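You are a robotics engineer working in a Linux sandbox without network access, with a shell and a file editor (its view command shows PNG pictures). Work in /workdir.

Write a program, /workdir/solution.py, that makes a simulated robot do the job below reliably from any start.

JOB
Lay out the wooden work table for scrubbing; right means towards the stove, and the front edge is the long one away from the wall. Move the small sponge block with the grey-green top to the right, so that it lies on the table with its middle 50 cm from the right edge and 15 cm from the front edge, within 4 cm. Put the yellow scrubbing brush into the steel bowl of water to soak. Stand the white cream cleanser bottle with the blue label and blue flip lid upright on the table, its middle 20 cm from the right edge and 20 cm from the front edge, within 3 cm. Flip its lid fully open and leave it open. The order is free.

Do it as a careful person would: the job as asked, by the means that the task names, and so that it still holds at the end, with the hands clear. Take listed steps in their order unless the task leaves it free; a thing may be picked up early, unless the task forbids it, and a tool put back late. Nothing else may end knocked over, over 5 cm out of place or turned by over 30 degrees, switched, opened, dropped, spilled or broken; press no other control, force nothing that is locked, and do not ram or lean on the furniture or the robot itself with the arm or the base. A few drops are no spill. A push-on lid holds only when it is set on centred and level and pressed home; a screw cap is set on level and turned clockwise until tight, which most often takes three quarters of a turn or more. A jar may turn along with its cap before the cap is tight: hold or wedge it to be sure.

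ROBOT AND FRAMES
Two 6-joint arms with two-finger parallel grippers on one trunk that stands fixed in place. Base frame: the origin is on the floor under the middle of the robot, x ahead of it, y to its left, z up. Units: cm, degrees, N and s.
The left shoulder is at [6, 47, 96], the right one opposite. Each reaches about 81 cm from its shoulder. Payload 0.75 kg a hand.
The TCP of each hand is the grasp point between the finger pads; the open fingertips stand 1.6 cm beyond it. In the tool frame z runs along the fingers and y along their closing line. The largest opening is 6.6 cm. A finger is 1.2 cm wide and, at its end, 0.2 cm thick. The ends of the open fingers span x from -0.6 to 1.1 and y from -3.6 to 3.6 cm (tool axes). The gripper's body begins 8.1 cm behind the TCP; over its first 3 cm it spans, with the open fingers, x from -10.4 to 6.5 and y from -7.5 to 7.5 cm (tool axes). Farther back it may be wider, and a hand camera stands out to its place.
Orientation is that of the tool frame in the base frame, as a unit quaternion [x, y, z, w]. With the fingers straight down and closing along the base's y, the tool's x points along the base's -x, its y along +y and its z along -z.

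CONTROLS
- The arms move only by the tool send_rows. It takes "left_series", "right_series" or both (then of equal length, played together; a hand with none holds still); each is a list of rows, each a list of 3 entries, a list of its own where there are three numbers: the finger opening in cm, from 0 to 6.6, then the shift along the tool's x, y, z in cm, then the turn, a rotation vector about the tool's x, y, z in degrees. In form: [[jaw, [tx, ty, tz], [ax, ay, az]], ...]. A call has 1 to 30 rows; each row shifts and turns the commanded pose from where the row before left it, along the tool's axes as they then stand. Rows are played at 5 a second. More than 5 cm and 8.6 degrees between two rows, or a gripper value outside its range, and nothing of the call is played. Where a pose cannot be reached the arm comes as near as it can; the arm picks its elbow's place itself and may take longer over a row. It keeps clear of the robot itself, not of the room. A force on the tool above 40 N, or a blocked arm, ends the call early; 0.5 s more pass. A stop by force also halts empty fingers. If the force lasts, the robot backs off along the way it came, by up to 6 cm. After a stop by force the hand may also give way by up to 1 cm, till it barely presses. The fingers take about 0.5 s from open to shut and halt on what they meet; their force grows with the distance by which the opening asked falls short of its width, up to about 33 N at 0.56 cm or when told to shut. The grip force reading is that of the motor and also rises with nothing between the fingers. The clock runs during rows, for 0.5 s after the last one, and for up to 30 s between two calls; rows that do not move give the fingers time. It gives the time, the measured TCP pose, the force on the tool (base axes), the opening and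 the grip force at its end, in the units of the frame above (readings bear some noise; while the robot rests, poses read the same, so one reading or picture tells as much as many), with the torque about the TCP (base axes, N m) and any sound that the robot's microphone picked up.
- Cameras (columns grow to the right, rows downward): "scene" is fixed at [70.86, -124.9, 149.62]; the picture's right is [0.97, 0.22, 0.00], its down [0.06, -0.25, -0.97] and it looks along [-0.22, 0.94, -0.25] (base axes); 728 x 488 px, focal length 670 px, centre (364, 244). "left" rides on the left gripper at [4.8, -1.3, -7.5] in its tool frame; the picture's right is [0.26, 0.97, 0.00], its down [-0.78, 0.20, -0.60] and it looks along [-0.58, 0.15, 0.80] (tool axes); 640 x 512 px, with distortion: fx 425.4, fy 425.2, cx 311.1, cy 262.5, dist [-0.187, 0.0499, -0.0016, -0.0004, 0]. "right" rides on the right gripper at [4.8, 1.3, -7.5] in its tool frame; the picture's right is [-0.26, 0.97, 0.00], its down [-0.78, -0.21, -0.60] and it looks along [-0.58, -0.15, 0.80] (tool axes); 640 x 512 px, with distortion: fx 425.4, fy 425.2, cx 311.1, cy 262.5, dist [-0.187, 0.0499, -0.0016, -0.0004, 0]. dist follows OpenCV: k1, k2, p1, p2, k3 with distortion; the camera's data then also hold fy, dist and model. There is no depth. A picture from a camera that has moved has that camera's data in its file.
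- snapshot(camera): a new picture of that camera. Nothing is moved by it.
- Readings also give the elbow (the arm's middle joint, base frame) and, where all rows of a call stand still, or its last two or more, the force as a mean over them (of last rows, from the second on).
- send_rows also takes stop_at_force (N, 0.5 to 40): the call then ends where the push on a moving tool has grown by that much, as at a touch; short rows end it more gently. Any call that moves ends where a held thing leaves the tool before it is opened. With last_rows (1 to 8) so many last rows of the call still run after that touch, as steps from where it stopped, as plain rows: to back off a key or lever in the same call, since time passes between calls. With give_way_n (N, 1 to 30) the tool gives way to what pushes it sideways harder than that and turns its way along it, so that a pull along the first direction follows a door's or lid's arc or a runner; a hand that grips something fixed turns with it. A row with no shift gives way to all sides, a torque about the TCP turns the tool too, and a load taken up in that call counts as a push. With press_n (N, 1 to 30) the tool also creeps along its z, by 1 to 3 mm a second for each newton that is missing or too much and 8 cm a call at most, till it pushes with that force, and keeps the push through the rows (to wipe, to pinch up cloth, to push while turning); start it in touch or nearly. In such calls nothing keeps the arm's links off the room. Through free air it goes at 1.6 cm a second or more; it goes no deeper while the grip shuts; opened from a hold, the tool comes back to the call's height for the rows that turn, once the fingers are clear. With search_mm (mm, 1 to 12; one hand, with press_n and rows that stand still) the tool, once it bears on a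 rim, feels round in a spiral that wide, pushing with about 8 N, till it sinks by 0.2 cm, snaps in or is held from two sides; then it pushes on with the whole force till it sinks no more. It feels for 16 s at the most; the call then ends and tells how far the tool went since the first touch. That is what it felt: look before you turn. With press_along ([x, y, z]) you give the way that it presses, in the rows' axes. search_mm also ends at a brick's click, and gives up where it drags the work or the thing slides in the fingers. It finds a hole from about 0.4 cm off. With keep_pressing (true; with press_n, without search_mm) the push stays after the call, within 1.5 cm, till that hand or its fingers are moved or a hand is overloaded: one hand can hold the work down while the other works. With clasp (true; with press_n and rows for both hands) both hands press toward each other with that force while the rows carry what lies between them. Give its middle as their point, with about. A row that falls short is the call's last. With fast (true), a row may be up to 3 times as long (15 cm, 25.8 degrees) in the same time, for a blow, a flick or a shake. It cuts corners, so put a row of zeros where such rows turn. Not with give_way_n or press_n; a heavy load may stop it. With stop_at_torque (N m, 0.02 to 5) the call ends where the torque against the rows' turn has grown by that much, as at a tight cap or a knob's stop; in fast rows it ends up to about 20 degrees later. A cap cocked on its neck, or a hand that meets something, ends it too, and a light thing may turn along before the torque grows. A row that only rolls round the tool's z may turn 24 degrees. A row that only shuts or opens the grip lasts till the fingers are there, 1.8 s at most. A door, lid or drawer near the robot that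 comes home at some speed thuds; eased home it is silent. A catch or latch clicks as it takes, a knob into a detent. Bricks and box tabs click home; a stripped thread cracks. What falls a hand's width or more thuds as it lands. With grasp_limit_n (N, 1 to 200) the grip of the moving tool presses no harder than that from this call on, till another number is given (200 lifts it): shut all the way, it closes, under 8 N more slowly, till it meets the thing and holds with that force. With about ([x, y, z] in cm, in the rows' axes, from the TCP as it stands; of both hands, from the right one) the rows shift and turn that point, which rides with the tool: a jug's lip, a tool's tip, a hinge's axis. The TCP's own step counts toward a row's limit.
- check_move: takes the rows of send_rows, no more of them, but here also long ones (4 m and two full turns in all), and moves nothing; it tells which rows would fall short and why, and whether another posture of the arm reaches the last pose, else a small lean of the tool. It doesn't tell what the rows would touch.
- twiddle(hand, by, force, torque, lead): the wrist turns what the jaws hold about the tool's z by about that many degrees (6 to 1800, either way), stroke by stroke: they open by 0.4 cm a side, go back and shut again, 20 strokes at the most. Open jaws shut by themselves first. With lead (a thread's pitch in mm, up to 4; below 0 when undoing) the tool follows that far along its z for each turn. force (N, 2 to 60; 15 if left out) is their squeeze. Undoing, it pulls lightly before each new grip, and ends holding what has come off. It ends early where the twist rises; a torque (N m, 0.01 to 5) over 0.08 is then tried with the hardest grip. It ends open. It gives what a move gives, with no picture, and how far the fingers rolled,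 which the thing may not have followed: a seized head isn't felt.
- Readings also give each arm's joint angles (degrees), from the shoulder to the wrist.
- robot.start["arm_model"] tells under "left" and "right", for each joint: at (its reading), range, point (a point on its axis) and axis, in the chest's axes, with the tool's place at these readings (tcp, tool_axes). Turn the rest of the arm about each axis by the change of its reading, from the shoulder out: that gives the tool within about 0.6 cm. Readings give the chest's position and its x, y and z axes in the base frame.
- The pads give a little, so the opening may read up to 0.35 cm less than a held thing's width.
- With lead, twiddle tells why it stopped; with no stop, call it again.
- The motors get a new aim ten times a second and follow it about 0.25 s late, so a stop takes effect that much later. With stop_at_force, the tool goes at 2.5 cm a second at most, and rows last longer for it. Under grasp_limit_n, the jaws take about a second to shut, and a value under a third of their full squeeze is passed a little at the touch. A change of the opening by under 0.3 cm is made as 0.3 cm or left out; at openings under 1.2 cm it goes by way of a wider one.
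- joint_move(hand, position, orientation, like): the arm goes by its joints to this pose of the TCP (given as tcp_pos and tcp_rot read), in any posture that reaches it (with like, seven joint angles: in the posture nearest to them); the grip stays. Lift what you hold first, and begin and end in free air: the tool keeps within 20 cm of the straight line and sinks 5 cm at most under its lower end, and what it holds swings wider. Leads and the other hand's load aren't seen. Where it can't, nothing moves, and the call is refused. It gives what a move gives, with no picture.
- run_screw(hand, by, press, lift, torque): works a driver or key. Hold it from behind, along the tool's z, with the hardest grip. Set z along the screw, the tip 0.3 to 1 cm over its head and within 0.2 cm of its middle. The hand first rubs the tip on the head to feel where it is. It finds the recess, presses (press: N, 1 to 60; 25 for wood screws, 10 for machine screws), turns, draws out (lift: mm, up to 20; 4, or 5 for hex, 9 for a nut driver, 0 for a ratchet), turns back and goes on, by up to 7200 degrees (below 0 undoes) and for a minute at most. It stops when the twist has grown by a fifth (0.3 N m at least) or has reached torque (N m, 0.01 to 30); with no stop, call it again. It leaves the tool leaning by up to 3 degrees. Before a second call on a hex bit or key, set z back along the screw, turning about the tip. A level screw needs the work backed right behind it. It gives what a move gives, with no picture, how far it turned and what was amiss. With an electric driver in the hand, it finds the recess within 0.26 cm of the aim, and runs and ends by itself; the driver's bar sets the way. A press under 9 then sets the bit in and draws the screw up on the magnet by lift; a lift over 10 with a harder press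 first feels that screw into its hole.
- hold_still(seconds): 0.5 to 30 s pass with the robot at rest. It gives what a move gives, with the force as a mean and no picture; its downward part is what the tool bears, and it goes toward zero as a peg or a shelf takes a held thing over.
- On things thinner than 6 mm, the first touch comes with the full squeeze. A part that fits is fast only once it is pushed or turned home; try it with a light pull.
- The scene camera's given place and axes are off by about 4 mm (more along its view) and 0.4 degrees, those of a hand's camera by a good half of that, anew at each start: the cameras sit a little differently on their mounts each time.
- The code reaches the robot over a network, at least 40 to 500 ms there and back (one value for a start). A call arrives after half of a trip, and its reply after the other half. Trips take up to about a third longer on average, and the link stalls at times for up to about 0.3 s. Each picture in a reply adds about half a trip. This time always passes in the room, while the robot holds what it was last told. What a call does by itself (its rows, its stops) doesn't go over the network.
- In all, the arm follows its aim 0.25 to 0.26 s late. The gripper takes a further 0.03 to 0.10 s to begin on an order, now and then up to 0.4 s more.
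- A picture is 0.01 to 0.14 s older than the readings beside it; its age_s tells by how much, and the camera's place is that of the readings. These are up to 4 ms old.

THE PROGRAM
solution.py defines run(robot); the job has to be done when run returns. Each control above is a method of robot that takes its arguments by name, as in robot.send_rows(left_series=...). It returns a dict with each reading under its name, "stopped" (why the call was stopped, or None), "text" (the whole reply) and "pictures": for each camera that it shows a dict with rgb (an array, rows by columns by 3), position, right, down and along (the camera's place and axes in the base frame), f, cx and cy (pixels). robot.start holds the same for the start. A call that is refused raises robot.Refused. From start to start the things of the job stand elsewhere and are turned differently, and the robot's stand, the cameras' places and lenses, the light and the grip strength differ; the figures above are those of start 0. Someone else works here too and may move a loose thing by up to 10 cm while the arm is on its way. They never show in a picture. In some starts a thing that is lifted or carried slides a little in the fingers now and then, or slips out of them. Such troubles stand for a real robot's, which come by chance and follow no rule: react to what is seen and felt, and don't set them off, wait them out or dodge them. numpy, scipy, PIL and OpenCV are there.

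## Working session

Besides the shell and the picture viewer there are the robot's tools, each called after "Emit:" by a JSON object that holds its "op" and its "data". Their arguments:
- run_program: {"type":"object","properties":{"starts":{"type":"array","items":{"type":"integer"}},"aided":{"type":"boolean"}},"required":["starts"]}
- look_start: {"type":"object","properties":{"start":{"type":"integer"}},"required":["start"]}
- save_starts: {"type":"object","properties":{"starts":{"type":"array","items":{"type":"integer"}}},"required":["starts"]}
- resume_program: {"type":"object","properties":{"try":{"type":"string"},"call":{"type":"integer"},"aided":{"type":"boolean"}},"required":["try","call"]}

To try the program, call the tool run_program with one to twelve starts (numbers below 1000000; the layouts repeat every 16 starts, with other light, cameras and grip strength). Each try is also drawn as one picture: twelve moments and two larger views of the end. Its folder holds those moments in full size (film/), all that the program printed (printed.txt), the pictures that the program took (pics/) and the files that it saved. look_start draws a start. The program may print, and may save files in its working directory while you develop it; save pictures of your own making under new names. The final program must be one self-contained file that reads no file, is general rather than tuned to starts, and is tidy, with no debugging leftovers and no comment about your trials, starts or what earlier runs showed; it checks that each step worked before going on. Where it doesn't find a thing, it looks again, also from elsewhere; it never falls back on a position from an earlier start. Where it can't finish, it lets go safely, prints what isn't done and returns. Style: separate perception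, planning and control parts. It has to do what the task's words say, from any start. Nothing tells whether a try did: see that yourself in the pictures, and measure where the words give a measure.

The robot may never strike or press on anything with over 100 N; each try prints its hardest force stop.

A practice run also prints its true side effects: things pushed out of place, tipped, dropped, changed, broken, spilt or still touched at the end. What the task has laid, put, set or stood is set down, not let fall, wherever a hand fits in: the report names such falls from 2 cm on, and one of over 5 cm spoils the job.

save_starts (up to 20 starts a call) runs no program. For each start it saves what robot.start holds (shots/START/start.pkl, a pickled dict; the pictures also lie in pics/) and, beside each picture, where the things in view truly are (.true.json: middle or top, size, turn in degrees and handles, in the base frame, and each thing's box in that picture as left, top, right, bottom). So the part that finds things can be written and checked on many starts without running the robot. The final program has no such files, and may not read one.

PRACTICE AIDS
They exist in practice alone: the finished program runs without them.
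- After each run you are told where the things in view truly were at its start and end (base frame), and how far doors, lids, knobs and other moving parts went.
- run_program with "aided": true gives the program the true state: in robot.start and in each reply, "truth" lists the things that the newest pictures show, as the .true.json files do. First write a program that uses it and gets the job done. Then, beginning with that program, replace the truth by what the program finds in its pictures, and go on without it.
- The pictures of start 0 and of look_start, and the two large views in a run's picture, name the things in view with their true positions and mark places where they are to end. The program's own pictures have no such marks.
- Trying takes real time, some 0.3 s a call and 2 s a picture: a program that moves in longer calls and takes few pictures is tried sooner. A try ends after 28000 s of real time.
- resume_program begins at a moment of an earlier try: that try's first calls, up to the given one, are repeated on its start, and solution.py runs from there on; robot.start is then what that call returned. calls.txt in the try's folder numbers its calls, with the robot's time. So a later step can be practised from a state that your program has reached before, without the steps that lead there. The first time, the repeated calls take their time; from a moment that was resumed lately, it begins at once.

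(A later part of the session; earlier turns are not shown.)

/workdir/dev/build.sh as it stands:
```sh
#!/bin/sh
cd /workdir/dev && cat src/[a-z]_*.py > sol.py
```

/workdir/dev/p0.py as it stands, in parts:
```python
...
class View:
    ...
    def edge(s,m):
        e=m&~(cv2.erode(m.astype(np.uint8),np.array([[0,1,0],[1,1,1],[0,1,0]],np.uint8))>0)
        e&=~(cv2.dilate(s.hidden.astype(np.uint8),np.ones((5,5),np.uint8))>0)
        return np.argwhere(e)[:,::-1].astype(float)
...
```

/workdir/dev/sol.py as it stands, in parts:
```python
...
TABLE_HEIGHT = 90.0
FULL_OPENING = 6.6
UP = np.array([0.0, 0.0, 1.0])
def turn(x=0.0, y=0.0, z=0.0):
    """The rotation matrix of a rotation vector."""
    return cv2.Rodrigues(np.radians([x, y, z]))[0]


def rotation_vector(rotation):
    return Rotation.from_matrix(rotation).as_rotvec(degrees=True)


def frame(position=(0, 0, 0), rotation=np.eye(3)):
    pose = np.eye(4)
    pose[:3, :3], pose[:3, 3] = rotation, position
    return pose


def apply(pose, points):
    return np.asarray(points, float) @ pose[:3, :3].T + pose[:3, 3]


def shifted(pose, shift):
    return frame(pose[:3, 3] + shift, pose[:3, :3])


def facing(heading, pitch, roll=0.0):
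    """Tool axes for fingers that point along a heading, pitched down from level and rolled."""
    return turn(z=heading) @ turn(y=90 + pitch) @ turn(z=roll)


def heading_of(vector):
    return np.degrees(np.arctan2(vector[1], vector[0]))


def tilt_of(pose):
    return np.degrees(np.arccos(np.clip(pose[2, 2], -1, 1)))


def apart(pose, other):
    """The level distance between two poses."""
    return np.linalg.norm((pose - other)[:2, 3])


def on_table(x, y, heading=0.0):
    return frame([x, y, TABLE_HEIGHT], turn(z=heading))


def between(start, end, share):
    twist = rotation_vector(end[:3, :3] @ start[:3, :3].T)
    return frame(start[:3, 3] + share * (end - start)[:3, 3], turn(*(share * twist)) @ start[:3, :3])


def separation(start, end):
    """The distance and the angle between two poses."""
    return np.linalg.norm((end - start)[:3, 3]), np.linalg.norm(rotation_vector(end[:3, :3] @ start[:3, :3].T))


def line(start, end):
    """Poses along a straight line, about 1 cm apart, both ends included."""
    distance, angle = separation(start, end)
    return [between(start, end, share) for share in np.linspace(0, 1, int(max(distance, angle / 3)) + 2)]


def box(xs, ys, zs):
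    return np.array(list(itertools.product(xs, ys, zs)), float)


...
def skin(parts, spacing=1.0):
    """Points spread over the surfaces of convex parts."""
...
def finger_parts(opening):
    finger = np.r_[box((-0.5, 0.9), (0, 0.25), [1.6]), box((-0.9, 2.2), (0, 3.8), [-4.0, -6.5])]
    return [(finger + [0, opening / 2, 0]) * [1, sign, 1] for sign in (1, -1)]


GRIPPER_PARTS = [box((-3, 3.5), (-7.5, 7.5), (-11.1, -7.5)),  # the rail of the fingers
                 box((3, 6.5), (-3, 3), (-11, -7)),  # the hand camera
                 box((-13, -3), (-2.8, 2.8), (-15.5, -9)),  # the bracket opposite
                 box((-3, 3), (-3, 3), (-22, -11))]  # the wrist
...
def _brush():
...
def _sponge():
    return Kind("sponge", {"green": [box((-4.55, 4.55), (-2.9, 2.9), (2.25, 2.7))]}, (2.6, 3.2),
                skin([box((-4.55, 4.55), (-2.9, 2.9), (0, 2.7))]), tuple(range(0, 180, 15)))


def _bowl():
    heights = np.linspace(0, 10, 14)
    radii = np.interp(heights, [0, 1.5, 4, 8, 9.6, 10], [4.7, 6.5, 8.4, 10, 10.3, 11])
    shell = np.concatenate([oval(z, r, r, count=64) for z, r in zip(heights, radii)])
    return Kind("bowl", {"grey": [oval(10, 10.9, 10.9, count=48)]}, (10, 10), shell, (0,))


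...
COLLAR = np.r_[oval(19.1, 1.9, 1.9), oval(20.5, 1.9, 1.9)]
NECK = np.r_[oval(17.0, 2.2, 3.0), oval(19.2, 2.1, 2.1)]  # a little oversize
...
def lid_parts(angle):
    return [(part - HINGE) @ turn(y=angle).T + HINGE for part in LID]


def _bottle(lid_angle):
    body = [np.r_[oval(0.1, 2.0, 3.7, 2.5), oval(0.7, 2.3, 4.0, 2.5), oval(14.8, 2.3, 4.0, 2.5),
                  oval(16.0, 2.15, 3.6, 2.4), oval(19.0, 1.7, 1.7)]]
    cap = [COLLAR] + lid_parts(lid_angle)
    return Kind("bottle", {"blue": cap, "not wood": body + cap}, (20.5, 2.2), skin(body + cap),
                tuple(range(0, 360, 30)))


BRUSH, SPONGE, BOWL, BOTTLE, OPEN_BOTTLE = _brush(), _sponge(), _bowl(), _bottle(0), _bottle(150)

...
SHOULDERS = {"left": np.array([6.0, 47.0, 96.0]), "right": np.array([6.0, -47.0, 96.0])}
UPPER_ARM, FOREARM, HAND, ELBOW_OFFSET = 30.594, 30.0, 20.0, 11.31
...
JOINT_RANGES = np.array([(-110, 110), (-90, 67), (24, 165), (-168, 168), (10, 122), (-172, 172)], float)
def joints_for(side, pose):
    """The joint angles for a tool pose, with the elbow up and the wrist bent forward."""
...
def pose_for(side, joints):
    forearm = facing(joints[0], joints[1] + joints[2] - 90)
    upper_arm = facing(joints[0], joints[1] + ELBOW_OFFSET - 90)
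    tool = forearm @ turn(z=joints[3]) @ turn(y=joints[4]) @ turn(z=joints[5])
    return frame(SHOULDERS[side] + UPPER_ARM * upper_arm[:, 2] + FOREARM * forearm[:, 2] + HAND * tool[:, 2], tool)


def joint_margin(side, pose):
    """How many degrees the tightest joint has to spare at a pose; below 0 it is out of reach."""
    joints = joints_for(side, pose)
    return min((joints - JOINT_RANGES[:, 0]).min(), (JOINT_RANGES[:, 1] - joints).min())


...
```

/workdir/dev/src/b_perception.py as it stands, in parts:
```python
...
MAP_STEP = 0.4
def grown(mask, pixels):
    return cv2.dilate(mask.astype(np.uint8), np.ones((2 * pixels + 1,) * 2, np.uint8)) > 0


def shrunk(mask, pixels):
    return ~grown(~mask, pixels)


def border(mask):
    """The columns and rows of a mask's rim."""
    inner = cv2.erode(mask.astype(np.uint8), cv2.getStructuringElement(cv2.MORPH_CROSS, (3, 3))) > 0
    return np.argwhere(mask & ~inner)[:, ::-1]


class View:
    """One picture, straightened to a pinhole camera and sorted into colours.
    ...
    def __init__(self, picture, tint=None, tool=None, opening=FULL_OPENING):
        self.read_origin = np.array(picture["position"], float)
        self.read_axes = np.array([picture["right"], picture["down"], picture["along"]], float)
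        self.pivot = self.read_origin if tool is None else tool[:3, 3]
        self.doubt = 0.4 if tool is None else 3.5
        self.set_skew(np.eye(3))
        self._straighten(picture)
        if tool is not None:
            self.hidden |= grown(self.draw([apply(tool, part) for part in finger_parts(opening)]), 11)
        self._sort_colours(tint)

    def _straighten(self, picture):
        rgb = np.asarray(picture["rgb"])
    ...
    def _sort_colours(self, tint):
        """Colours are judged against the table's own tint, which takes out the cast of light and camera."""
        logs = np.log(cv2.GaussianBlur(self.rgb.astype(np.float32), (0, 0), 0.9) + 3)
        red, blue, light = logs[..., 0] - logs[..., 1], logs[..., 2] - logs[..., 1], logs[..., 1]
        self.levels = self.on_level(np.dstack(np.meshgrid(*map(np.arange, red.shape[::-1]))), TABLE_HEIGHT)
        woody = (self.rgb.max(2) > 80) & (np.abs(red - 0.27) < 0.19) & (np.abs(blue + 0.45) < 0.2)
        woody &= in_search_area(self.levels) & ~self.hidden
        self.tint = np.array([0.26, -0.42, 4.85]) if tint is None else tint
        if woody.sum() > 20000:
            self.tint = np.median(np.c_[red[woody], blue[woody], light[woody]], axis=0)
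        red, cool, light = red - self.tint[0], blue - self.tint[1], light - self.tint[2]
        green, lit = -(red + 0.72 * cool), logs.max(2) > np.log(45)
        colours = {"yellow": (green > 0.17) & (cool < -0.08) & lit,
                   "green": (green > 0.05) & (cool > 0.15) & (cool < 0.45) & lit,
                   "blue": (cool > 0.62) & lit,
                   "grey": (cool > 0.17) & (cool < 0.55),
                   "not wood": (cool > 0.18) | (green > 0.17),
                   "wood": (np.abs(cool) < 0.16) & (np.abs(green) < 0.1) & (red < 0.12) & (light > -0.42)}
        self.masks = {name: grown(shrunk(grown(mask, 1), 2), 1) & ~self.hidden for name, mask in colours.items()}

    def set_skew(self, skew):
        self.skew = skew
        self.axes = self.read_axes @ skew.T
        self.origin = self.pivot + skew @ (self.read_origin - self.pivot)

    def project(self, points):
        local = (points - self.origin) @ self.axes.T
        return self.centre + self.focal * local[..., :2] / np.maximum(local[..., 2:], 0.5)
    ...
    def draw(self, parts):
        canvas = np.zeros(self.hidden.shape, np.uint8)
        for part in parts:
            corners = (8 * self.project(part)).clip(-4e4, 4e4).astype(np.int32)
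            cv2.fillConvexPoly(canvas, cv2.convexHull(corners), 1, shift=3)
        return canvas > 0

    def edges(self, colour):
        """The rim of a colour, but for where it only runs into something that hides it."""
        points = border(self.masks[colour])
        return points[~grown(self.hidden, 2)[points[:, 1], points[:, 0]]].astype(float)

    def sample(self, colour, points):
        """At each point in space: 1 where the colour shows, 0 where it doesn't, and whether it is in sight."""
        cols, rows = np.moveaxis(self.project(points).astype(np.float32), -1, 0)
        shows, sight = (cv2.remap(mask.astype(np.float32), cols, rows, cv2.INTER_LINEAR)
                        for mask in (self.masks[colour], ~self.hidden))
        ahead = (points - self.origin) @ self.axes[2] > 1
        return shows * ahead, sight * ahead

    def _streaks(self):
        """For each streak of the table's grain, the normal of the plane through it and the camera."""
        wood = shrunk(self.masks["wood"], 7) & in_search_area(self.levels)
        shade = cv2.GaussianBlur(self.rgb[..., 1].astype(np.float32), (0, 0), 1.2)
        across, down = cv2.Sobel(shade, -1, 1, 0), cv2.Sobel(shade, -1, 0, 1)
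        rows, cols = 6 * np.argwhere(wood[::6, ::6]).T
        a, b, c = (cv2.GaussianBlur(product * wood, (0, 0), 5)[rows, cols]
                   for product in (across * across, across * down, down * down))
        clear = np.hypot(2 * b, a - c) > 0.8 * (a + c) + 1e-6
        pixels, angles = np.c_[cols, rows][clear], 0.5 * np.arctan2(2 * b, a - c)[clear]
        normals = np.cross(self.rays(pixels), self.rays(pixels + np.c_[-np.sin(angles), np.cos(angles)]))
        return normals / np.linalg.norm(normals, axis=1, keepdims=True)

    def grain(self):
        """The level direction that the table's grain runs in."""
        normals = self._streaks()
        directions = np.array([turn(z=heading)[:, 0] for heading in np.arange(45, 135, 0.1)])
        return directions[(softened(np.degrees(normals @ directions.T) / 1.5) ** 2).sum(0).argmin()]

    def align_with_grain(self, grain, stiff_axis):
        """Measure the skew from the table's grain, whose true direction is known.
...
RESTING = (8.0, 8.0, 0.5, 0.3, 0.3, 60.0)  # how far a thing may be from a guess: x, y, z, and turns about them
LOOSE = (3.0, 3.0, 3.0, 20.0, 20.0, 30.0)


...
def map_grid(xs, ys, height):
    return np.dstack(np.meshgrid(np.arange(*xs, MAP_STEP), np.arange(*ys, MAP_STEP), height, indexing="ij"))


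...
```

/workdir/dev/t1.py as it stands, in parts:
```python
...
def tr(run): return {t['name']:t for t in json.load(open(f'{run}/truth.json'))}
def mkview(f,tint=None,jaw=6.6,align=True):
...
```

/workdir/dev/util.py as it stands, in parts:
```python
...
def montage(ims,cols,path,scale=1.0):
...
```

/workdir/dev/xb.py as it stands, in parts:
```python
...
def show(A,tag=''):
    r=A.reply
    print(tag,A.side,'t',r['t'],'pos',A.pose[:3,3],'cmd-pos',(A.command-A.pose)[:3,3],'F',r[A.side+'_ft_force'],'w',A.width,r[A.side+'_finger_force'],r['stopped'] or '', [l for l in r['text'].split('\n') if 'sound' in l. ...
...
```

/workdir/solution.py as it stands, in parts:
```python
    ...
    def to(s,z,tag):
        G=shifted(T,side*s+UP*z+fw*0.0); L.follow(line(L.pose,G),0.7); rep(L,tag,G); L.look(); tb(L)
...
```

```bash
cd /workdir/dev; python3 - <<'E'
p='/workdir/dev/src/a_geometry.py'; s=open(p).read()
s=s.replace('''def facing(''','''def swivel(centre, angle):
    """A turn about the upright through a point."""
    return frame(centre, turn(z=angle)) @ frame(-np.asarray(centre))


def facing(''')
s=s.replace('''def _bottle(lid_angle):''','''def bottle_kind(lid_angle):''')
s=s.replace("BRUSH, SPONGE, BOWL, BOTTLE, OPEN_BOTTLE = _brush(), _sponge(), _bowl(), _bottle(0), _bottle(150)","BRUSH, SPONGE, BOWL, BOTTLE = _brush(), _sponge(), _bowl(), bottle_kind(0)")
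s=s.replace("box((-13, -3), (-2.8, 2.8), (-15.5, -9))","box((-12, -3), (-2.8, 2.8), (-15, -9))")
open(p,'w').write(s)

p='/workdir/dev/src/b_perception.py'; s=open(p).read()
s=s.replace('''        self._straighten(picture)
        if tool is not None:
            self.hidden |= grown(self.draw([apply(tool, part) for part in finger_parts(opening)]), 11)
        self._sort_colours(tint)
''','''        self._straighten(picture)
        self.masks = {}
        if tool is not None:
            self.hide([apply(tool, part) for part in finger_parts(opening)])
        self._sort_colours(tint)
''')
s=s.replace('''        self.masks = {name: grown(shrunk(grown(mask, 1), 2), 1) & ~self.hidden for name, mask in colours.items()}
''','''        self.masks = {name: grown(shrunk(grown(mask, 1), 2), 1) & ~self.hidden for name, mask in colours.items()}
        # The floor is wood too, but darker and duller.
        self.masks["table"] = (np.exp(red + light) - 0.5 * np.exp(cool + light) > 0.3) & ~self.hidden

    def hide(self, parts):
        """Leave out what lies behind these parts."""
        self.hidden = self.hidden | grown(self.draw(parts), 11)
        self.masks = {name: mask & ~self.hidden for name, mask in self.masks.items()}
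''')
s=s.replace('''LOOSE = (3.0, 3.0, 3.0, 20.0, 20.0, 30.0)
''','''NEAR = (1.5, 1.5, 0.5, 0.3, 0.3, 4.0)
LOOSE = (2.0, 2.0, 2.0, 12.0, 12.0, 12.0)
''')
s=s.rstrip()+'''


def find_corner(view, heading):
    """The table's front right corner, with x towards the wall and y along the front edge; or None."""
    level = on_table(0, 0, heading)
    grid = apply(level, map_grid((5, 60), (-75, 0), 0.0))
    shows, sight = view.sample("table", grid)
    lengths = []
    for axis in (0, 1):
        inside, outside = ([np.roll(layer, steps, axis) for layer in (shows, sight)] for steps in (-2, 2))
        step = (inside[0] - outside[0]) * (inside[1] * outside[1] > 0.99)
        step = cv2.GaussianBlur(step, (0, 0), 1.2)
        lengths.append(MAP_STEP * np.flip(np.cumsum(np.flip(step, 1 - axis), 1 - axis), 1 - axis))
    best = np.unravel_index((lengths[0] + lengths[1]).argmax(), shows.shape)
    return on_table(*grid[best][:2], heading) if min(lengths[0][best], lengths[1][best]) > 3 else None


def read_cap(view, guess):
    """From a close side view: the bottle's sighting, with the hinge on its true side, and the lid's angle."""
    def overlap(sighting, angle):
        view.set_skew(sighting.skew)
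        cap, neck, around = (view.draw([apply(sighting.pose, part) for part in parts]) for parts in
                             ([COLLAR] + lid_parts(angle), [NECK], [box((-7, 7), (-2, 2), (19, 26))]))
        view.set_skew(skew)
        counted, blue = around & ~neck & ~view.hidden, view.masks["blue"]
        return (cap & blue & counted).sum() / max(((cap | blue) & counted).sum(), 1)

    def fitted(pose, angle):
        sighting = fit(view, {"blue": [COLLAR] + lid_parts(angle)}, pose, (2, 2, 1, 1.5, 1.5, 3), covers=[NECK])
        sighting.score = overlap(sighting, angle)
        return sighting, angle

    skew = view.skew
    best, angle = max((fitted(guess @ frame(rotation=turn(z=half)), angle) for half in (0, 180)
                       for angle in (0, 30, 60, 90, 120, 150)), key=lambda result: result[0].score)
    return fitted(best.pose, max(range(0, 161, 5), key=lambda angle: overlap(best, angle)))


'''
open(p,'w').write(s)

p='/workdir/dev/src/c_planning.py'; s=open(p).read()
s=s[:s.index('def joint_margin')]+'''def comfort(side, pose):
    """1 where every joint has room to spare at a pose, falling to 0 and below at the limit of reach."""
    joints = joints_for(side, pose)
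    spare = np.minimum(joints - JOINT_RANGES[:, 0], JOINT_RANGES[:, 1] - joints)
    return min(1.0, (spare / [20, 10, 45, 20, 15, 12]).min())


def arc(side, start, end):
    """Poses along the way on which all joints turn evenly."""
    first, last = joints_for(side, start), joints_for(side, end)
    count = int(np.abs((last - first) / [1.5, 1.5, 2, 4, 3, 4]).max()) + 2
    return [pose_for(side, joints) for joints in np.linspace(first, last, count)]


AMPLE = 4.5  # more clearance than this is no gain
BODY_POINTS = skin(GRIPPER_PARTS, 2.0)
HAND_POINTS = np.r_[BODY_POINTS, skin(finger_parts(FULL_OPENING), 1.5)]


class Room:
    """The table and the known things on it."""

    def __init__(self, clouds):
        self.tree = cKDTree(np.concatenate([np.zeros((1, 3)), *clouds]))

    def clearance(self, poses, points):
        cloud = np.concatenate([apply(pose, points) for pose in poses])
        return min(self.tree.query(cloud, distance_upper_bound=AMPLE)[0].min(),
                   cloud[:, 2].min() - TABLE_HEIGHT + 2.0, AMPLE)

    def ease(self, side, poses):
        """0 to 1: how easily the hand takes up these poses."""
        spare = min(comfort(side, pose) for pose in poses)
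        return 0.0 if spare <= 0 else np.sqrt(spare) * np.clip((self.clearance(poses, HAND_POINTS) - 1) / 3, 0, 1)


def route(side, start, goal, room, points):
    """A way between two poses: direct if that is clear, else drawn in towards the shoulder or raised."""
    def aside(pose, inward, rise):
        return shifted(pose, rise * UP - inward * turn(z=joints_for(side, pose)[0])[:, 0])

    wanted = room.clearance([start, goal], points) - 0.2
    best, best_gap = None, 0.0
    for rise, inward in itertools.product((0, 6, 14, 24), (0, 8, 16)):
        stops = [start, aside(start, inward, rise), aside(goal, inward, rise), goal]
        if (rise or inward) and min(comfort(side, pose) for pose in stops[1:3]) <= 0:
            continue
        path = [pose for a, b in zip(stops, stops[1:]) for pose in arc(side, a, b)]
        gap = room.clearance(path[::2], points)
        if gap > best_gap + 0.3:
            best, best_gap = path, gap
        if best_gap >= wanted:
            break
    return best if best_gap > min(wanted, 1.5) else None


LOOKOUT = frame([4, 0, -11])  # from the grip to where the hand's camera has the thing well in view


def grips_on(kind, rest, points, pitches, leans):
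    """Grips that close across a thing's length, as tool poses in its own frame, each with its worth."""
    grips, tree = [], cKDTree(apply(rest, kind.solid))
    for point, heading, pitch, lean, roll in itertools.product(points, (0, 180), pitches, leans, (0, 180)):
        grip = frame(apply(rest, point), turn(x=lean) @ facing(heading, pitch, roll))
        body = apply(grip, BODY_POINTS)
        if (roll == 0 or pitch < 90) and body[:, 2].min() > 3.5 and tree.query(body)[0].min() > 1.3:
            off_middle = np.linalg.norm(np.subtract(point, points[0]))
            worth = 1 - abs(lean) / 80 - (90 - pitch) / 250 - off_middle / 25 - roll / 600
            grips.append((np.linalg.inv(rest) @ grip, worth))
    return grips


def plan_transfer(side, pose, grips, goals, rise, room):
    """The best grip for taking a thing from its pose to one of some goals: (worth, grip, goal)."""
    picks = [(worth * room.ease(side, [pose @ grip, pose @ grip @ LOOKOUT]), grip) for grip, worth in grips]
    best = (0.0, None, None)
    for worth, grip in sorted(picks, key=lambda pick: -pick[0]):
        if worth <= best[0]:
            break
        place_worth, goal = plan_place(side, grip, goals, rise, room)
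        if worth * place_worth > best[0]:
            best = (worth * place_worth, grip, goal)
    return best


def plan_place(side, grip, goals, rise, room):
    """The best of some goals, each with its worth, to come down on from a height: (worth, goal)."""
    return max(((worth * room.ease(side, [goal @ grip, shifted(goal @ grip, rise * UP)]), goal) for goal, worth in goals),
               key=lambda option: option[0])


def handover_spots(corner, rest, room):
    """Free places between the arms where the brush points at the left shoulder, each with its worth."""
    spots = []
    for depth, y in itertools.product((9, 13, 17), (-14, -10, -6, -2, 2, 6)):
        x = corner[0, 3] + depth
        away = heading_of([x, y] - SHOULDERS["left"][:2])
        worth = room.ease("left", [frame([x, y, TABLE_HEIGHT + 7], facing(away, 45))])
        for heading in (away, away + 180):
            spot = on_table(x, y, heading) @ rest
            spots.append((spot, worth * np.clip(room.clearance([shifted(spot, 3 * UP)], BRUSH.solid) / 2 - 1.25, 0, 1)))
    return [spot for spot in spots if spot[1] > 0.1]


# Under the full bottle's weight the shoulder's friction is too great for drawing the arm in.
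# So the elbow alone lifts the bottle, and the arm's base and its wrist carry it.

def lifted(side, tool, height):
    joints = joints_for(side, tool)
    bent = pose_for(side, joints - [0, 0, np.degrees(height / FOREARM), 0, 0, 0])
    return shifted(tool, apply(bent, [0, 0, -HAND]) - apply(tool, [0, 0, -HAND]))


def sweep(side, tool, held, place):
    """The level path that takes a held point as near to a place as base and wrist can, and how near that is."""
    shoulder, wrist = SHOULDERS[side], apply(tool, [0, 0, -HAND])

    def arm_to(point):
        return (point - shoulder)[:2]

    def miss(angle):
        return abs(np.linalg.norm(arm_to(apply(swivel(wrist, angle), held))) - np.linalg.norm(arm_to(place)))

    angles = [0.0] + [angle for step in (0.5, -0.5) for angle in itertools.takewhile(
        lambda angle: comfort(side, swivel(wrist, angle) @ tool) > 0, step * np.arange(1, 200))]
    at_wrist = min(angles, key=miss)
    at_base = heading_of(arm_to(place)) - heading_of(arm_to(apply(swivel(wrist, at_wrist), held)))
    return [swivel(shoulder, share * at_base) @ swivel(wrist, share * at_wrist) @ tool
            for share in np.linspace(0, 1, 30)], miss(at_wrist)


def pivot_before_sweep(side, tool, held, place):
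    """How far to turn a standing thing on the spot so that a sweep gets it to a place."""
    angles = [0] + [angle for step in (4, -4) for angle in itertools.takewhile(
        lambda angle: comfort(side, swivel(held, angle) @ tool) > 0.3, step * np.arange(1, 12))]
    return min(angles, key=lambda angle: sweep(side, swivel(held, angle) @ tool, held, place)[1] + abs(angle) / 15)


'''
open(p,'w').write(s)
E
cat > src/d_control.py <<'E'
# ======================================================================================
# Control
# ======================================================================================


class Trouble(Exception):
    """A step went wrong; it may be worth another try."""


class Arm:
    """Moves one hand. The joints have friction, so the command is led ahead of where the tool is to go."""

    def __init__(self, robot, side):
        self.robot, self.side = robot, side
        self.opening = FULL_OPENING
        self.load = 0.0  # the weight that the hand bears, in N
        self.held_width = None
        self.skew = np.eye(3)  # how the hand was last seen to be turned from its reading
        self._note(robot.start)
        self.command = self.pose

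    @property
    def tool(self):
        """The true pose of the tool, as well as it is known; `pose` is the reading."""
        return frame(self.pose[:3, 3], self.skew @ self.pose[:3, :3])

    def reading_for(self, tool):
        return frame(tool[:3, 3], self.skew.T @ tool[:3, :3])

    def _note(self, reply):
        self.pose = frame(reply[f"{self.side}_tcp_pos"], Rotation.from_quat(reply[f"{self.side}_tcp_rot"]).as_matrix())
        self.width = reply[f"{self.side}_gripper_width"]

    def _send(self, rows, **options):
        for first in range(0, len(rows), 30):
            reply = self.robot.send_rows(**{f"{self.side}_series": rows[first:first + 30]}, **options)
            self._note(reply)
            if reply["stopped"]:
                self.command = self.pose
                return False
        return True

    def _play(self, commands, pace):
        """Send commanded poses as even rows of at most `pace` cm. Tells whether all were played."""
        poses = [self.command] + commands
        sizes = [max(*np.divide(separation(a, b), (pace, min(3 * pace, 7.5))), 1e-6) for a, b in zip(poses, commands)]
        along = np.cumsum([0] + sizes)
        rows = []
        for at in np.linspace(0, along[-1], int(along[-1]) + 2)[1:]:
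            index = min(np.searchsorted(along, at), len(sizes))
            pose = between(poses[index - 1], poses[index], (at - along[index - 1]) / sizes[index - 1])
            step = np.linalg.inv(self.command) @ pose
            rows.append([self.opening, step[:3, 3].tolist(), rotation_vector(step[:3, :3]).tolist()])
            self.command = pose
        played = self._send(rows)
        if self.held_width is not None and self.width < 0.4 * self.held_width:
            raise Trouble("it slipped out of the fingers")
        return played

    def _leads(self, pose):
        """How far each joint trails its command when it turns forward and when it turns back."""
        shoulder = frame(SHOULDERS[self.side])
        burden = 0.044 * apart(pose @ frame([0, 0, -HAND]), shoulder) + 0.003 * self.load * apart(pose, shoulder)
        return (np.array([0.2, 0.25 - 0.15 * self.load, 0.4 - 0.05 * self.load, 0.3, 0.2, 0.25]),
                -np.array([0.2, burden, 0.55 + 0.08 * self.load, 0.3, 0.4, 0.25]))

    def _lead_along(self, path):
        joints = joints_for(self.side, self.pose)
        lead = joints_for(self.side, self.command) - joints
        commands = []
        for pose in path:
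            goal = joints_for(self.side, pose)
            change, (forward, backward) = goal - joints, self._leads(pose)
            lead = np.where(change > 0, np.maximum(lead, np.minimum(lead + 8 * change, forward)),
                            np.minimum(lead, np.maximum(lead + 8 * change, backward)))
            commands.append(pose_for(self.side, goal + lead))
            joints = goal
        return commands

    def follow(self, path, pace=3.0):
        """Take the reading along a path. Friction alone can set off a force stop, so a few are passed over."""
        for _ in range(4):
            if self._play(self._lead_along(path), pace):
                return
            nearest = np.argmin([np.dot(separation(self.pose, pose), (1, 0.3)) for pose in path])
            path = line(self.pose, path[nearest]) + path[nearest + 1:]
        raise Trouble("the arm is held up")

    def settle(self, target, tolerance):
        """Nudge the tool till its reading is on a pose."""
        for _ in range(4):
            if separation(self.pose, target)[0] > tolerance:
                self.follow([target], 1.5)

    def move(self, tool, pace=2.0, tolerance=0.5):
        """Go in a straight line to a true pose."""
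        target = self.reading_for(tool)
        self.follow(line(self.pose, target), pace)
        self.settle(target, tolerance)

    def back_off(self, distance):
        self.move(self.tool @ frame([0, 0, -distance]), tolerance=1.5)

    def rest(self, load=0.0):
        """Ease the command to where no joint strains against its friction under a load, so that none creeps."""
        self.load = load
        self._play([pose_for(self.side, joints_for(self.side, self.pose) + np.mean(self._leads(self.pose), axis=0))], 1.5)

    def open(self, opening=FULL_OPENING):
        self.opening, self.held_width = opening, None
        self._send([[opening, [0, 0, 0], [0, 0, 0]]] * 3)

    def close(self, force, widths):
        """Grip with a force, and check that what is between the fingers has a fitting width."""
        self.opening = 0.0
        self._send([[0.0, [0, 0, 0], [0, 0, 0]]] * 4, grasp_limit_n=force)
        if not widths[0] < self.width < widths[1]:
            raise Trouble("the fingers missed it")
        self.held_width = self.width

    def picture(self):
        return self.robot.snapshot(camera=self.side)["pictures"][self.side]


E
cat > src/e_job.py <<'E'
# ======================================================================================
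# The job
# ======================================================================================

# Goals in the frame of the table's front right corner: from the front edge, from the right edge.
SPONGE_GOAL, BOTTLE_GOAL = (15.0, 50.0, 0.0), (20.0, 20.0, 0.0)
GRAIN_HEADING = 87.9  # of the table top's grain, in that frame
FLIP_SPOT = np.array([44.0, -3.0, TABLE_HEIGHT])  # where both hands reach the bottle with ease
BOTTLE_WEIGHT = 6.0
SURE, LIKELY = 0.75, 0.5  # scores for a sighting on its own, and for one that bears out an earlier one

HOME = {"left": frame([30, 47, 116], facing(0, 90)), "right": frame([30, -47, 116], facing(0, 90))}
VIEWPOINTS = {"left": [frame([44, 30, 130], facing(-25, 35, -165)), frame([36, 46, 126], facing(0, 50, -165)),
                       frame([30, 18, 130], facing(-55, 38, -165))],
              "right": [frame([38, -22, 130], facing(38, 35, 165)), frame([28, -20, 128], facing(60, 42, 165)),
                        frame([40, -36, 126], facing(15, 50, 165))]}


@dataclass(eq=False)
class Thing:
    kind: Kind
    side: str  # the hand that looks for it first
    pose: np.ndarray = None  # None while it is not known to lie anywhere

    @property
    def place(self):
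        return self.pose[:3, 3]


class Job:
    def __init__(self, robot):
        self.left, self.right = Arm(robot, "left"), Arm(robot, "right")
        self.arms = {"left": self.left, "right": self.right}
        self.brush, self.bottle = Thing(BRUSH, "right"), Thing(BOTTLE, "right")
        self.bowl, self.sponge = Thing(BOWL, "left"), Thing(SPONGE, "left")
        self.things = (self.brush, self.bottle, self.bowl, self.sponge)
        self.grain = View(robot.start["pictures"]["scene"]).grain()
        self.tints = {}
        self.corner = None
        self.lid_open = False

    # ---- looking ---------------------------------------------------------------------

    def look(self, arm, close=False):
        """A view from a hand. Close to a thing, the hand's skew is taken over from the view before."""
        view = View(arm.picture(), self.tints.get(arm.side), arm.pose, arm.width)
        if close:
            view.set_skew(arm.skew)
            view.doubt = 1.0
        else:
            view.align_with_grain(self.grain, turn(z=joints_for(arm.side, arm.pose)[0])[:, 1])
            arm.skew, self.tints[arm.side] = view.skew, view.tint
        return view

    def search(self, things):
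        """Look for things from one viewpoint after another."""
        for thing in things:
            thing.pose = None
        sides = sorted(self.arms, key=lambda side: side != things[0].side)
        for turn_of_own, index, side in itertools.product((True, False), range(3), sides):
            wanted = [thing for thing in things if thing.pose is None and (thing.side == side) == turn_of_own]
            arm = self.arms[side]
            if wanted and arm.held_width is None:
                self.travel(arm, VIEWPOINTS[side][index])
                view = self.look(arm)
                for thing in wanted:
                    sighting = detect(view, thing.kind)
                    if sighting and sighting.score > SURE:
                        thing.pose = sighting.pose
        for thing in things:
            if thing.pose is None:
                raise Trouble(f"the {thing.kind.name} is not in sight")

    def confirm(self, arm, thing, close):
        """Measure anew a thing that the hand is coming to."""
        view = self.look(arm, close)
        sighting = fit(view, thing.kind.layers, thing.pose, NEAR, 1.5 if close else 3.0)
        if sighting.score < LIKELY or apart(sighting.pose, thing.pose) > 3.5:
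            thing.pose = None
            raise Trouble(f"the {thing.kind.name} is not where it was")
        thing.pose, arm.skew = sighting.pose, sighting.skew

    def find_table(self):
        arm, heading = self.right, heading_of(self.grain) - GRAIN_HEADING
        for x, y in ((38, -26), (44, -36), (36, -16)):
            self.travel(arm, frame([x, y, 119], facing(-95, 90)))
            rough = find_corner(self.look(arm), heading)
            if rough is not None:
                self.travel(arm, rough @ frame([6, 6, 15], facing(-95, 90)))
                self.corner = find_corner(self.look(arm), heading)
                if self.corner is not None and apart(self.corner, rough) < 3:
                    return
        self.corner = None
        raise Trouble("the table's corner is not in sight")

    # ---- moving ----------------------------------------------------------------------

    def room(self, without=None):
        return Room([apply(thing.pose, thing.kind.solid) for thing in self.things
                     if thing.pose is not None and thing is not without])

    def travel(self, arm, goal, cargo=np.zeros((0, 3))):
        """Swing a hand, with the points of what it carries, to a pose."""
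        path = route(arm.side, arm.pose, goal, self.room(), np.r_[HAND_POINTS, cargo])
        if path is None:
            raise Trouble("there is no clear way")
        arm.follow(path, 2.0 if len(cargo) else 4.0)
        arm.settle(goal, 1.2)

    def park(self, arm):
        if separation(arm.pose, HOME[arm.side])[0] > 3:
            self.travel(arm, HOME[arm.side])

    def close_in(self, arm, thing, grip, lookout, gap, tolerance):
        """Bring the open fingers round a thing, measuring it anew at each stage."""
        self.travel(arm, thing.pose @ grip @ lookout)
        self.confirm(arm, thing, close=False)
        arm.move(thing.pose @ grip @ frame([0, 0, -gap]), 2.0, 0.4)
        self.confirm(arm, thing, close=True)
        arm.move(thing.pose @ grip @ frame([0, 0, -gap]), 1.0, tolerance)
        arm.move(thing.pose @ grip, 1.0, 0.4)

    def grip_seen(self, arm, kind, grip):
        """The grip as the hand's camera sees it now, for the thing may have slid in the fingers."""
        view = self.look(arm, close=True)
        view.doubt = 0.1
        sighting = fit(view, kind.layers, arm.tool @ np.linalg.inv(grip), LOOSE)
        return np.linalg.inv(sighting.pose) @ arm.tool if sighting.score > LIKELY else grip

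    def pick(self, arm, thing, grip, force, widths, gap, tolerance):
        self.close_in(arm, thing, grip, LOOKOUT, gap, tolerance)
        grip, thing.pose = np.linalg.inv(thing.pose) @ arm.tool, None
        arm.close(force, widths)
        arm.move(shifted(arm.tool, 3.5 * UP), 1.0, 0.8)
        return self.grip_seen(arm, thing.kind, grip)

    def bring(self, arm, thing, grip, goal, rise):
        self.travel(arm, shifted(goal @ grip, rise * UP), apply(np.linalg.inv(grip), thing.kind.solid))
        return self.grip_seen(arm, thing.kind, grip)

    def set_down(self, arm, thing, grip, goal, tool):
        """Lower a thing onto its goal, keeping the hand turned as planned, and let go of it."""
        pose = tool @ np.linalg.inv(grip)
        lowest = apply(pose, thing.kind.solid)[:, 2].min() - apply(goal, thing.kind.solid)[:, 2].min()
        target = shifted(tool, np.r_[(goal - pose)[:2, 3], -lowest - 0.2])
        arm.move(shifted(target, 2.5 * UP), 1.2, 0.6)
        arm.move(target, 0.7, 0.8)
        arm.open()
        thing.pose = goal
        arm.back_off(7)

    # ---- the brush -------------------------------------------------------------------

    def in_bowl(self):
        return [(frame(self.bowl.place + 4.8 * UP, turn(z=heading)), 1.0) for heading in range(0, 360, 12)]

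    def soak_brush(self):
        grips = grips_on(BRUSH, np.eye(4), [(-1, 0, 7), (-3.6, 0, 6.9), (1.6, 0, 7)], (90, 75, 60, 50, 42), (0, -12, 12, -24, 24))
        worth, grip, goal = plan_transfer("left", self.brush.pose, grips, self.in_bowl(), 8.5, self.room(self.brush))
        if worth < 0.3:
            self.hand_brush_over(grips)
            worth, grip, goal = plan_transfer("left", self.brush.pose, grips, self.in_bowl(), 8.5, self.room(self.brush))
        if grip is None:
            raise Trouble("the left hand can't take the brush to the bowl")
        self.park(self.right)
        planned = grip
        grip = self.pick(self.left, self.brush, grip, 25, (1.5, 3.8), 4.5, 0.4)
        grip = self.bring(self.left, self.brush, grip, goal, 8.5)
        self.look(self.left, close=True)
        self.set_down(self.left, self.brush, grip, goal, goal @ planned)

    def hand_brush_over(self, grips):
        room = self.room(self.brush)
        worth, planned, goal = plan_transfer("right", self.brush.pose, grips, handover_spots(self.corner, np.eye(4), room), 3.5, room)
        if planned is None:
            raise Trouble("the right hand can't take the brush")
        self.park(self.left)
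        grip = self.pick(self.right, self.brush, planned, 25, (1.5, 3.8), 4.5, 0.4)
        grip = self.bring(self.right, self.brush, grip, goal, 3.5)
        self.set_down(self.right, self.brush, grip, goal, goal @ planned)

    # ---- the bottle ------------------------------------------------------------------

    def stand_bottle(self):
        arm, bottle, room = self.right, self.bottle, self.room(self.bottle)
        self.park(self.left)
        lookout = frame([0, 0, -13])
        grips = [frame([0, 0, 12.5], facing(heading + off, 10, 180)) for heading in (90, -90) for off in (0, -5, 5, -10, 10)]
        grip = max(grips, key=lambda grip: room.ease("right", [bottle.pose @ grip, bottle.pose @ grip @ lookout]))
        self.close_in(arm, bottle, grip, lookout, 6.5, 0.3)
        arm.close(33, (4.0, 5.2))
        arm.rest()
        if not self.lid_open:
            self.carry_bottle(FLIP_SPOT, 3.0)
            self.flip_lid()
        self.carry_bottle(apply(self.corner, BOTTLE_GOAL), 0.8)
        arm.open()
        arm.back_off(11)

    def carry_bottle(self, place, tolerance):
        arm, bottle = self.right, self.bottle
        for _ in range(4):
            grip = self.grip_seen(arm, bottle.kind, np.linalg.inv(bottle.pose) @ arm.tool)
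            bottle.pose = arm.tool @ np.linalg.inv(grip)
            if apart(bottle.pose, frame(place)) < tolerance:
                return
            pivot = pivot_before_sweep("right", arm.pose, bottle.place, place)
            if pivot:
                arm.follow([swivel(bottle.place, angle) @ arm.pose for angle in np.linspace(0, pivot, 12)], 1.0)
            height = arm.pose[2, 3]
            up = lifted("right", arm.pose, 2.0)
            arm.rest(BOTTLE_WEIGHT)
            arm.follow(line(arm.pose, up), 0.7)
            arm.settle(up, 0.6)
            path, _ = sweep("right", arm.pose, (arm.tool @ np.linalg.inv(grip))[:3, 3], place)
            arm.follow(path, 1.2)
            arm.settle(path[-1], 0.5)
            down = lifted("right", arm.pose, height - 0.4 - arm.pose[2, 3])
            arm.follow(line(arm.pose, down), 0.5)
            arm.rest()
            bottle.pose = arm.tool @ np.linalg.inv(grip)
        raise Trouble("the bottle doesn't get to its place")

    def flip_lid(self):
        """With the bottle held, one finger of the left hand rises under the tab and wipes the lid over."""
        arm, bottle = self.left, self.bottle
        axis = heading_of(self.right.tool[:3, 2]) - 180
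        heading = np.clip(-85, axis - 18, axis + 18)
        start = frame(bottle.place + 18.6 * UP, facing(heading, 12))
        self.travel(arm, start @ frame([0, 0, -9]))
        arm.skew = np.eye(3)
        for _ in range(4):
            if self.see_cap() >= 140:
                self.lid_open = True
                break
            arm.move(frame(bottle.place + 18.6 * UP, start[:3, :3]) @ frame([0, 0, -4.5]), 1.5, 0.4)
            self.see_cap()
            across = start[:3, 1] * np.sign(start[:3, 1] @ bottle.pose[:3, 0])
            middle = apply(bottle.pose, [0, 0, 20])

            def at(shift, height):
                return frame(middle + shift * across + (height - 20) * UP, start[:3, :3])

            arm.move(at(0, 18.6), 1.0, 0.3)
            stroke = [at(*point) for point in ((0, 18.6), (2.1, 18.6), (2.4, 21.6), (3.6, 23.0), (7.6, 23.0), (7.6, 21.8))]
            arm.follow([arm.reading_for(pose) for a, b in zip(stroke, stroke[1:]) for pose in line(a, b)], 0.5)
            arm.move(at(7.0, 26.5), 1.0, 1.0)
            arm.move(at(4.0, 26.5) @ frame([0, 0, -9]), 2.0, 2.0)
            arm.move(at(0, 18.6) @ frame([0, 0, -9]), 2.0, 1.0)
        self.park(arm)
        if not self.lid_open:
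            raise Trouble("the lid doesn't come open")

    def see_cap(self):
        view = self.look(self.left, close=True)
        view.doubt = 2.5
        sighting, angle = read_cap(view, self.bottle.pose)
        if sighting.score < 0.7:
            raise Trouble("the cap is not in sight")
        self.bottle.kind, self.cap, self.left.skew = bottle_kind(angle), sighting.pose, sighting.skew
        self.bottle.pose = sighting.pose
        return angle

    # ---- the sponge ------------------------------------------------------------------

    def move_sponge(self):
        room, place = self.room(self.sponge), apply(self.corner, SPONGE_GOAL)
        grips = grips_on(SPONGE, np.eye(4), [(0, 0, 2.2)], (90, 75, 62), (0,))
        goals = [(on_table(*place[:2], heading_of(self.sponge.pose[:, 0]) + angle), 1 - abs(angle) / 900) for angle in range(-180, 180, 15)]
        worth, planned, goal = plan_transfer("left", self.sponge.pose, grips, goals, 3.5, room)
        if planned is None:
            raise Trouble("the left hand can't take the sponge")
        self.park(self.right)
        grip = self.pick(self.left, self.sponge, planned, 7, (3.0, 6.2), 3.2, 0.15)
        grip = self.bring(self.left, self.sponge, grip, goal, 3.5)
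        self.set_down(self.left, self.sponge, grip, goal, goal @ planned)


def run(robot):
    job = Job(robot)
    job.search(job.things)
    job.find_table()
    job.soak_brush()
    job.stand_bottle()
    job.move_sponge()
    job.park(job.left)
E
cat > hooks.py <<'E'


# ---------------- development hooks (not part of the final program) ----------------
import time as _time, traceback as _tb
np.set_printoptions(precision=1, suppress=True, linewidth=200)
_T, _N, _LOG = {}, [0], open('log.txt', 'w', buffering=1)
_NAMES = {'brush': 'scrubbing brush', 'sponge': 'white scrub sponge', 'bowl': 'steel mixing bowl', 'bottle': 'cream cleanser'}
def _p(*a): print(f'[{_N[0]}]', *a, file=_LOG)
def _truth(name):
    t = _T.get(_NAMES[name]); lid = _T.get('cream cleanser flip lid')
    return '' if not t else f"true {t['centre']} {t.get('yaw','')} tilt {t.get('tilt','')}" + (f" lid {lid['now']}" if name == 'bottle' and lid else '')
def _rpy(T): return f"{T[:3,3]} h{heading_of(T[:,0]):.0f} t{tilt_of(T):.0f}"
class _Robot:
    def __init__(s, r):
        s.r, s.start, s.Refused = r, r.start, r.Refused; s._t(r.start)
    def _t(s, rep):
        for t in rep.get('truth', []) or []: _T[t['name']] = t
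    def __getattr__(s, name):
        def call(**kw):
            rep = getattr(s.r, name)(**kw); _N[0] += 1; s._t(rep)
            if rep.get('stopped'): _p('STOP', rep['stopped'][:150]); print('stop', _N[0], rep['stopped'][:60])
            for l in rep['text'].split('\n'):
                if 'sound' in l.lower() or 'heard' in l.lower(): _p('SOUND', l)
            return rep
        return call
def _overlay(view, layers, s, tag):
    im = view.rgb.copy(); old = view.skew; view.set_skew(s.skew)
    for c, parts in layers.items():
        e = view.edges(c).astype(int); im[e[:, 1], e[:, 0]] = (0, 255, 0)
    for parts in layers.values():
        b = border(view.draw([apply(s.pose, p) for p in parts])); im[b[:, 1], b[:, 0]] = (255, 0, 0)
    view.set_skew(old); cv2.putText(im, f'{s.score:.2f}', (5, 45), 0, 0.7, (0, 255, 0), 2)
    cv2.imwrite(f'o{_N[0]:03d}_{tag}.png', im[..., ::-1])
_depth = [0]
def _name(layers): return {'yellow': 'brush', 'green': 'sponge', 'grey': 'bowl', 'blue': 'bottle'}[next(iter(layers))]
def _wrap_see(fn, layers_of):
    def f(view, *a, **k):
        _depth[0] += 1
        try: out = fn(view, *a, **k)
        finally: _depth[0] -= 1
        if _depth[0] == 0:
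            s = out[0] if isinstance(out, tuple) else out; layers = layers_of(out, *a); n = _name(layers)
            if s is None: _p(fn.__name__, n, None)
            else:
                _p(fn.__name__, n, f'{s.score:.2f}', _rpy(s.pose), out[1] if isinstance(out, tuple) else '', 'skew', rotation_vector(s.skew), _truth(n)); _overlay(view, layers, s, n)
        return out
    return f
fit = _wrap_see(fit, lambda o, layers, *a: layers)
detect = _wrap_see(detect, lambda o, kind, *a: kind.layers)
read_cap = _wrap_see(read_cap, lambda o, *a: {'blue': [COLLAR] + lid_parts(o[1])})
def _wrap(name, show):
    fn = globals()[name]
    def f(*a, **k):
        t = _time.process_time(); out = fn(*a, **k); _p(name, show(out, *a), f'({_time.process_time()-t:.1f}s)'); return out
    globals()[name] = f
def _g(T): return f"at {T[:3,3]} head {heading_of(T[:,2]):.0f} pitch {np.degrees(np.arcsin(-T[2,2])):.0f} x {T[:3,0]}"
_wrap('find_corner', lambda o, *a: None if o is None else _rpy(o))
_wrap('plan_transfer', lambda o, side, pose, *a: f"{side} {o[0]:.2f} " + ('' if o[1] is None else f"{_g(pose@o[1])} -> {_g(o[2]@o[1])}"))
_wrap('pivot_before_sweep', lambda o, *a: o)
_wrap('route', lambda o, side, a, b, room, pts: None if o is None else f"{side} to {b[:3,3]} n{len(o)} gap {room.clearance(o,pts):.1f} zmax {max(p[2,3] for p in o):.0f}")
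def _wrap_arm(name):
    fn = getattr(Arm, name)
    def f(s, *a, **k):
        try: return fn(s, *a, **k)
        finally:
            T = a[0] if name == 'move' else a[0][-1] if name == 'follow' else None
            if name == 'follow' and len(a[0]) == 1: return
            _p('   ', s.side, name, s.pose[:3, 3], '' if T is None else f"err {(s.pose-T)[:3,3]}", f"q {joints_for(s.side,s.pose).round()[1:5]} w {s.width}")
    setattr(Arm, name, f)
for _n in ('move', 'close', 'open', 'rest'): _wrap_arm(_n)
_init = Trouble.__init__
def _ti(s, *a): _p('TROUBLE', *a); print('trouble', _N[0], *a); _init(s, *a)
Trouble.__init__ = _ti
_run = run
def run(robot):
    t = _time.process_time()
    try: _run(_Robot(robot))
    except Trouble: pass
    _p('cpu', _time.process_time() - t)
E
cat > mk.sh <<'E'
#!/bin/sh
cd /workdir/dev && ./build.sh && cat sol.py hooks.py > ../solution.py
E
chmod +x mk.sh; ./mk.sh; python3 - <<'E'
from t1 import *
from util import load
import time
for s in (0,3,6,15,10,11,1,2,5,9,12,14):
    v=mkview(sorted(glob.glob(f'../runs/004_start{s}/pics/*_right.png'))[4],align=False)
    v.align_with_grain(turn(z=87.9)[:,0],turn(z=25)[:,1])
    c=find_corner(v,0); t=tr(f'../runs/004_start{s}')['white scrub sponge']['centre']
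    print(s,None if c is None else c[:2,3]-[t[0]-17,t[1]-86],rotation_vector(v.skew))
E
```

```text
0 [-0.2 -1.1] [ 0.7  0.3 -1.3]
3 [-6.  -0.5] [0. 0. 0.]
6 [ -6.  -19.1] [-1.4 -0.6  1.4]
15 [-0.2 -1.3] [0. 0. 0.]
10 [ -6.  -14.9] [ 0.3  0.1 -3.2]
11 [-0.2 -0.3] [0. 0. 0.]
1 [-1.  -0.3] [-6.1 -2.7  4.9]
2 [-0.6 -1.1] [-0.9 -0.4 -3. ]
5 [-1.  -0.3] [-1.3 -0.6 -4.3]
9 [-0.6 -1.1] [ 0.5  0.2 -4.1]
12 [-6.  -0.5] [-3.7 -1.6 -1.3]
14 [-1.4 -0.3] [0. 0. 0.]
```

```bash
cd /workdir/dev; python3 - <<'E'
from t1 import *
ims=[]
for s in (0,3,6,15,10,12):
    v=mkview(sorted(glob.glob(f'../runs/004_start{s}/pics/*_right.png'))[4],align=False)
    logs=np.log(cv2.GaussianBlur(v.rgb.astype(np.float32),(0,0),0.9)+3)
    R=np.exp(logs[...,0]-v.tint[0]-v.tint[2]); B=np.exp(logs[...,2]-v.tint[1]-v.tint[2])
    w=R-0.5*B
    print(s,v.tint.round(2).tolist(),[ (v.rgb[y,x].tolist(),round(float(w[y,x]),2)) for x,y in ((400,100),(220,130),(300,350),(120,300))])
    ims.append(cv2.applyColorMap((w*400).clip(0,255).astype(np.uint8),cv2.COLORMAP_JET)[...,::-1])
montage(ims,3,'../pics/a.png',0.5)
E
```

```text
0 [0.33000001311302185, -0.4699999988079071, 4.679999828338623] [([141, 99, 58], 0.51), ([146, 103, 63], 0.5), ([118, 85, 63], 0.31), ([43, 39, 36], 0.02)]
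3 [0.25999999046325684, -0.4399999976158142, 4.590000152587891] [([141, 108, 66], 0.58), ([91, 72, 53], 0.3), ([99, 80, 57], 0.33), ([38, 38, 37], 0.01)]
6 [0.28999999165534973, -0.4300000071525574, 4.460000038146973] [([126, 94, 57], 0.58), ([89, 67, 49], 0.33), ([84, 60, 40], 0.36), ([40, 37, 33], 0.05)]
15 [0.27000001072883606, -0.47999998927116394, 4.599999904632568] [([117, 85, 52], 0.49), ([126, 96, 59], 0.48), ([97, 73, 52], 0.32), ([30, 29, 26], 0.03)]
10 [0.28999999165534973, -0.4399999976158142, 4.769999980926514] [([175, 130, 81], 0.58), ([101, 74, 54], 0.29), ([123, 93, 68], 0.33), ([43, 41, 38], 0.02)]
12 [0.27000001072883606, -0.4099999964237213, 4.619999885559082] [([135, 100, 61], 0.57), ([104, 81, 63], 0.32), ([87, 63, 43], 0.34), ([44, 42, 41], 0.03)]
```

View /workdir/pics/a.png

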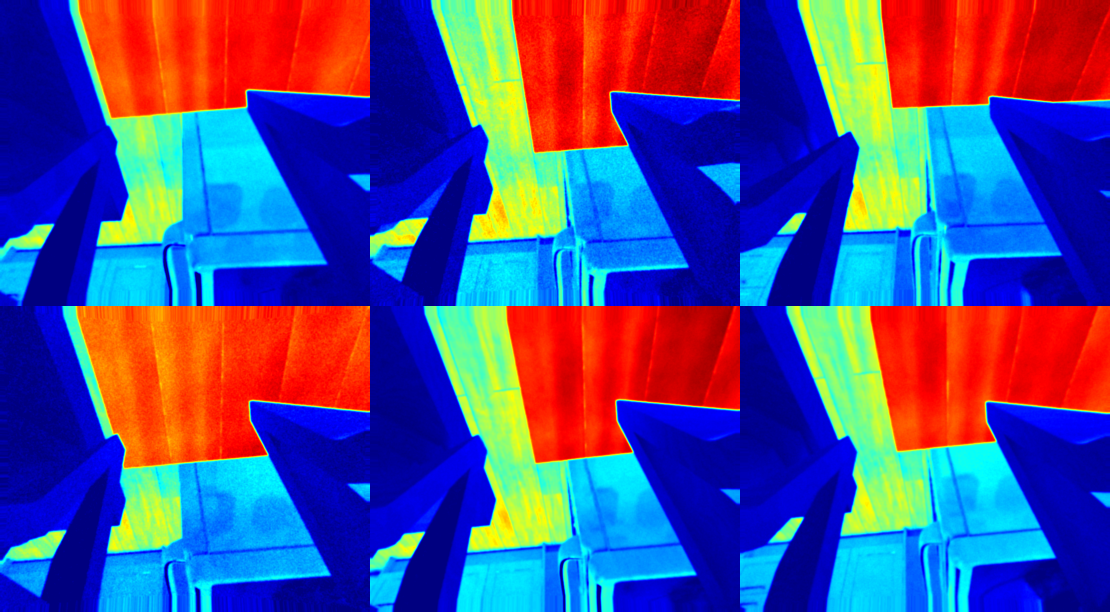

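```bash
cd /workdir/dev; python3 - <<'E'
p='/workdir/dev/src/b_perception.py'; s=open(p).read()
old=s[s.index('        colours = {"yellow"'):s.index('    def hide(')]
new='''        warmth = np.exp(red + light) - 0.5 * np.exp(cool + light)  # the floor is wood too, but duller
        table = warmth > 0.76 * (np.percentile(warmth[woody], 80) if woody.any() else 0.5)
        colours = {"yellow": (green > 0.17) & (cool < -0.08) & lit,
                   "green": (green > 0.05) & (cool > 0.15) & (cool < 0.45) & lit,
                   "blue": (cool > 0.62) & lit,
                   "grey": (cool > 0.17) & (cool < 0.55),
                   "not wood": (cool > 0.18) | (green > 0.17),
                   "table": table & (np.abs(cool) < 0.2) & (np.abs(green) < 0.12)}
        self.masks = {name: grown(shrunk(grown(mask, 1), 2), 1) & ~self.hidden for name, mask in colours.items()}

'''
s=s.replace(old,new).replace('shrunk(self.masks["wood"], 7)','shrunk(self.masks["table"], 7)')
open(p,'w').write(s)
p='/workdir/dev/src/e_job.py'; s=open(p).read()
s=s.replace("self.corner = find_corner(self.look(arm), heading)","self.corner = find_corner(self.look(arm, close=True), heading)")
open(p,'w').write(s)
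E
./mk.sh; python3 - <<'E'
from t1 import *
for s in (0,3,6,15,10,11,1,2,5,9,12,14):
    v=mkview(sorted(glob.glob(f'../runs/004_start{s}/pics/*_right.png'))[4],align=False)
    c=find_corner(v,0); t=tr(f'../runs/004_start{s}')['white scrub sponge']['centre']
    v=mkview(f'../shots/{s}/pics/000_scene.png')
    print(s,None if c is None else c[:2,3]-[t[0]-17,t[1]-86],len(v._streaks()),round(heading_of(v.grain()),1))
E
```

```text
0 [ 0.2 -1.1] 566 88.1
3 [-0.4 -0.5] 690 88.3
6 [-0.4 -0.7] 851 88.5
15 [-0.2 -0.9] 483 87.4
10 [-0.4 -0.5] 513 87.7
11 [-0.2  0.1] 1004 87.4
1 [-1.   1.3] 1312 87.8
2 [-0.6 -0.7] 607 88.2
5 [-1.   0.1] 1166 88.1
9 [-0.2 -1.1] 1262 87.8
12 [-0.8  0.7] 1143 88.5
14 [-1.   0.1] 1268 87.7
```

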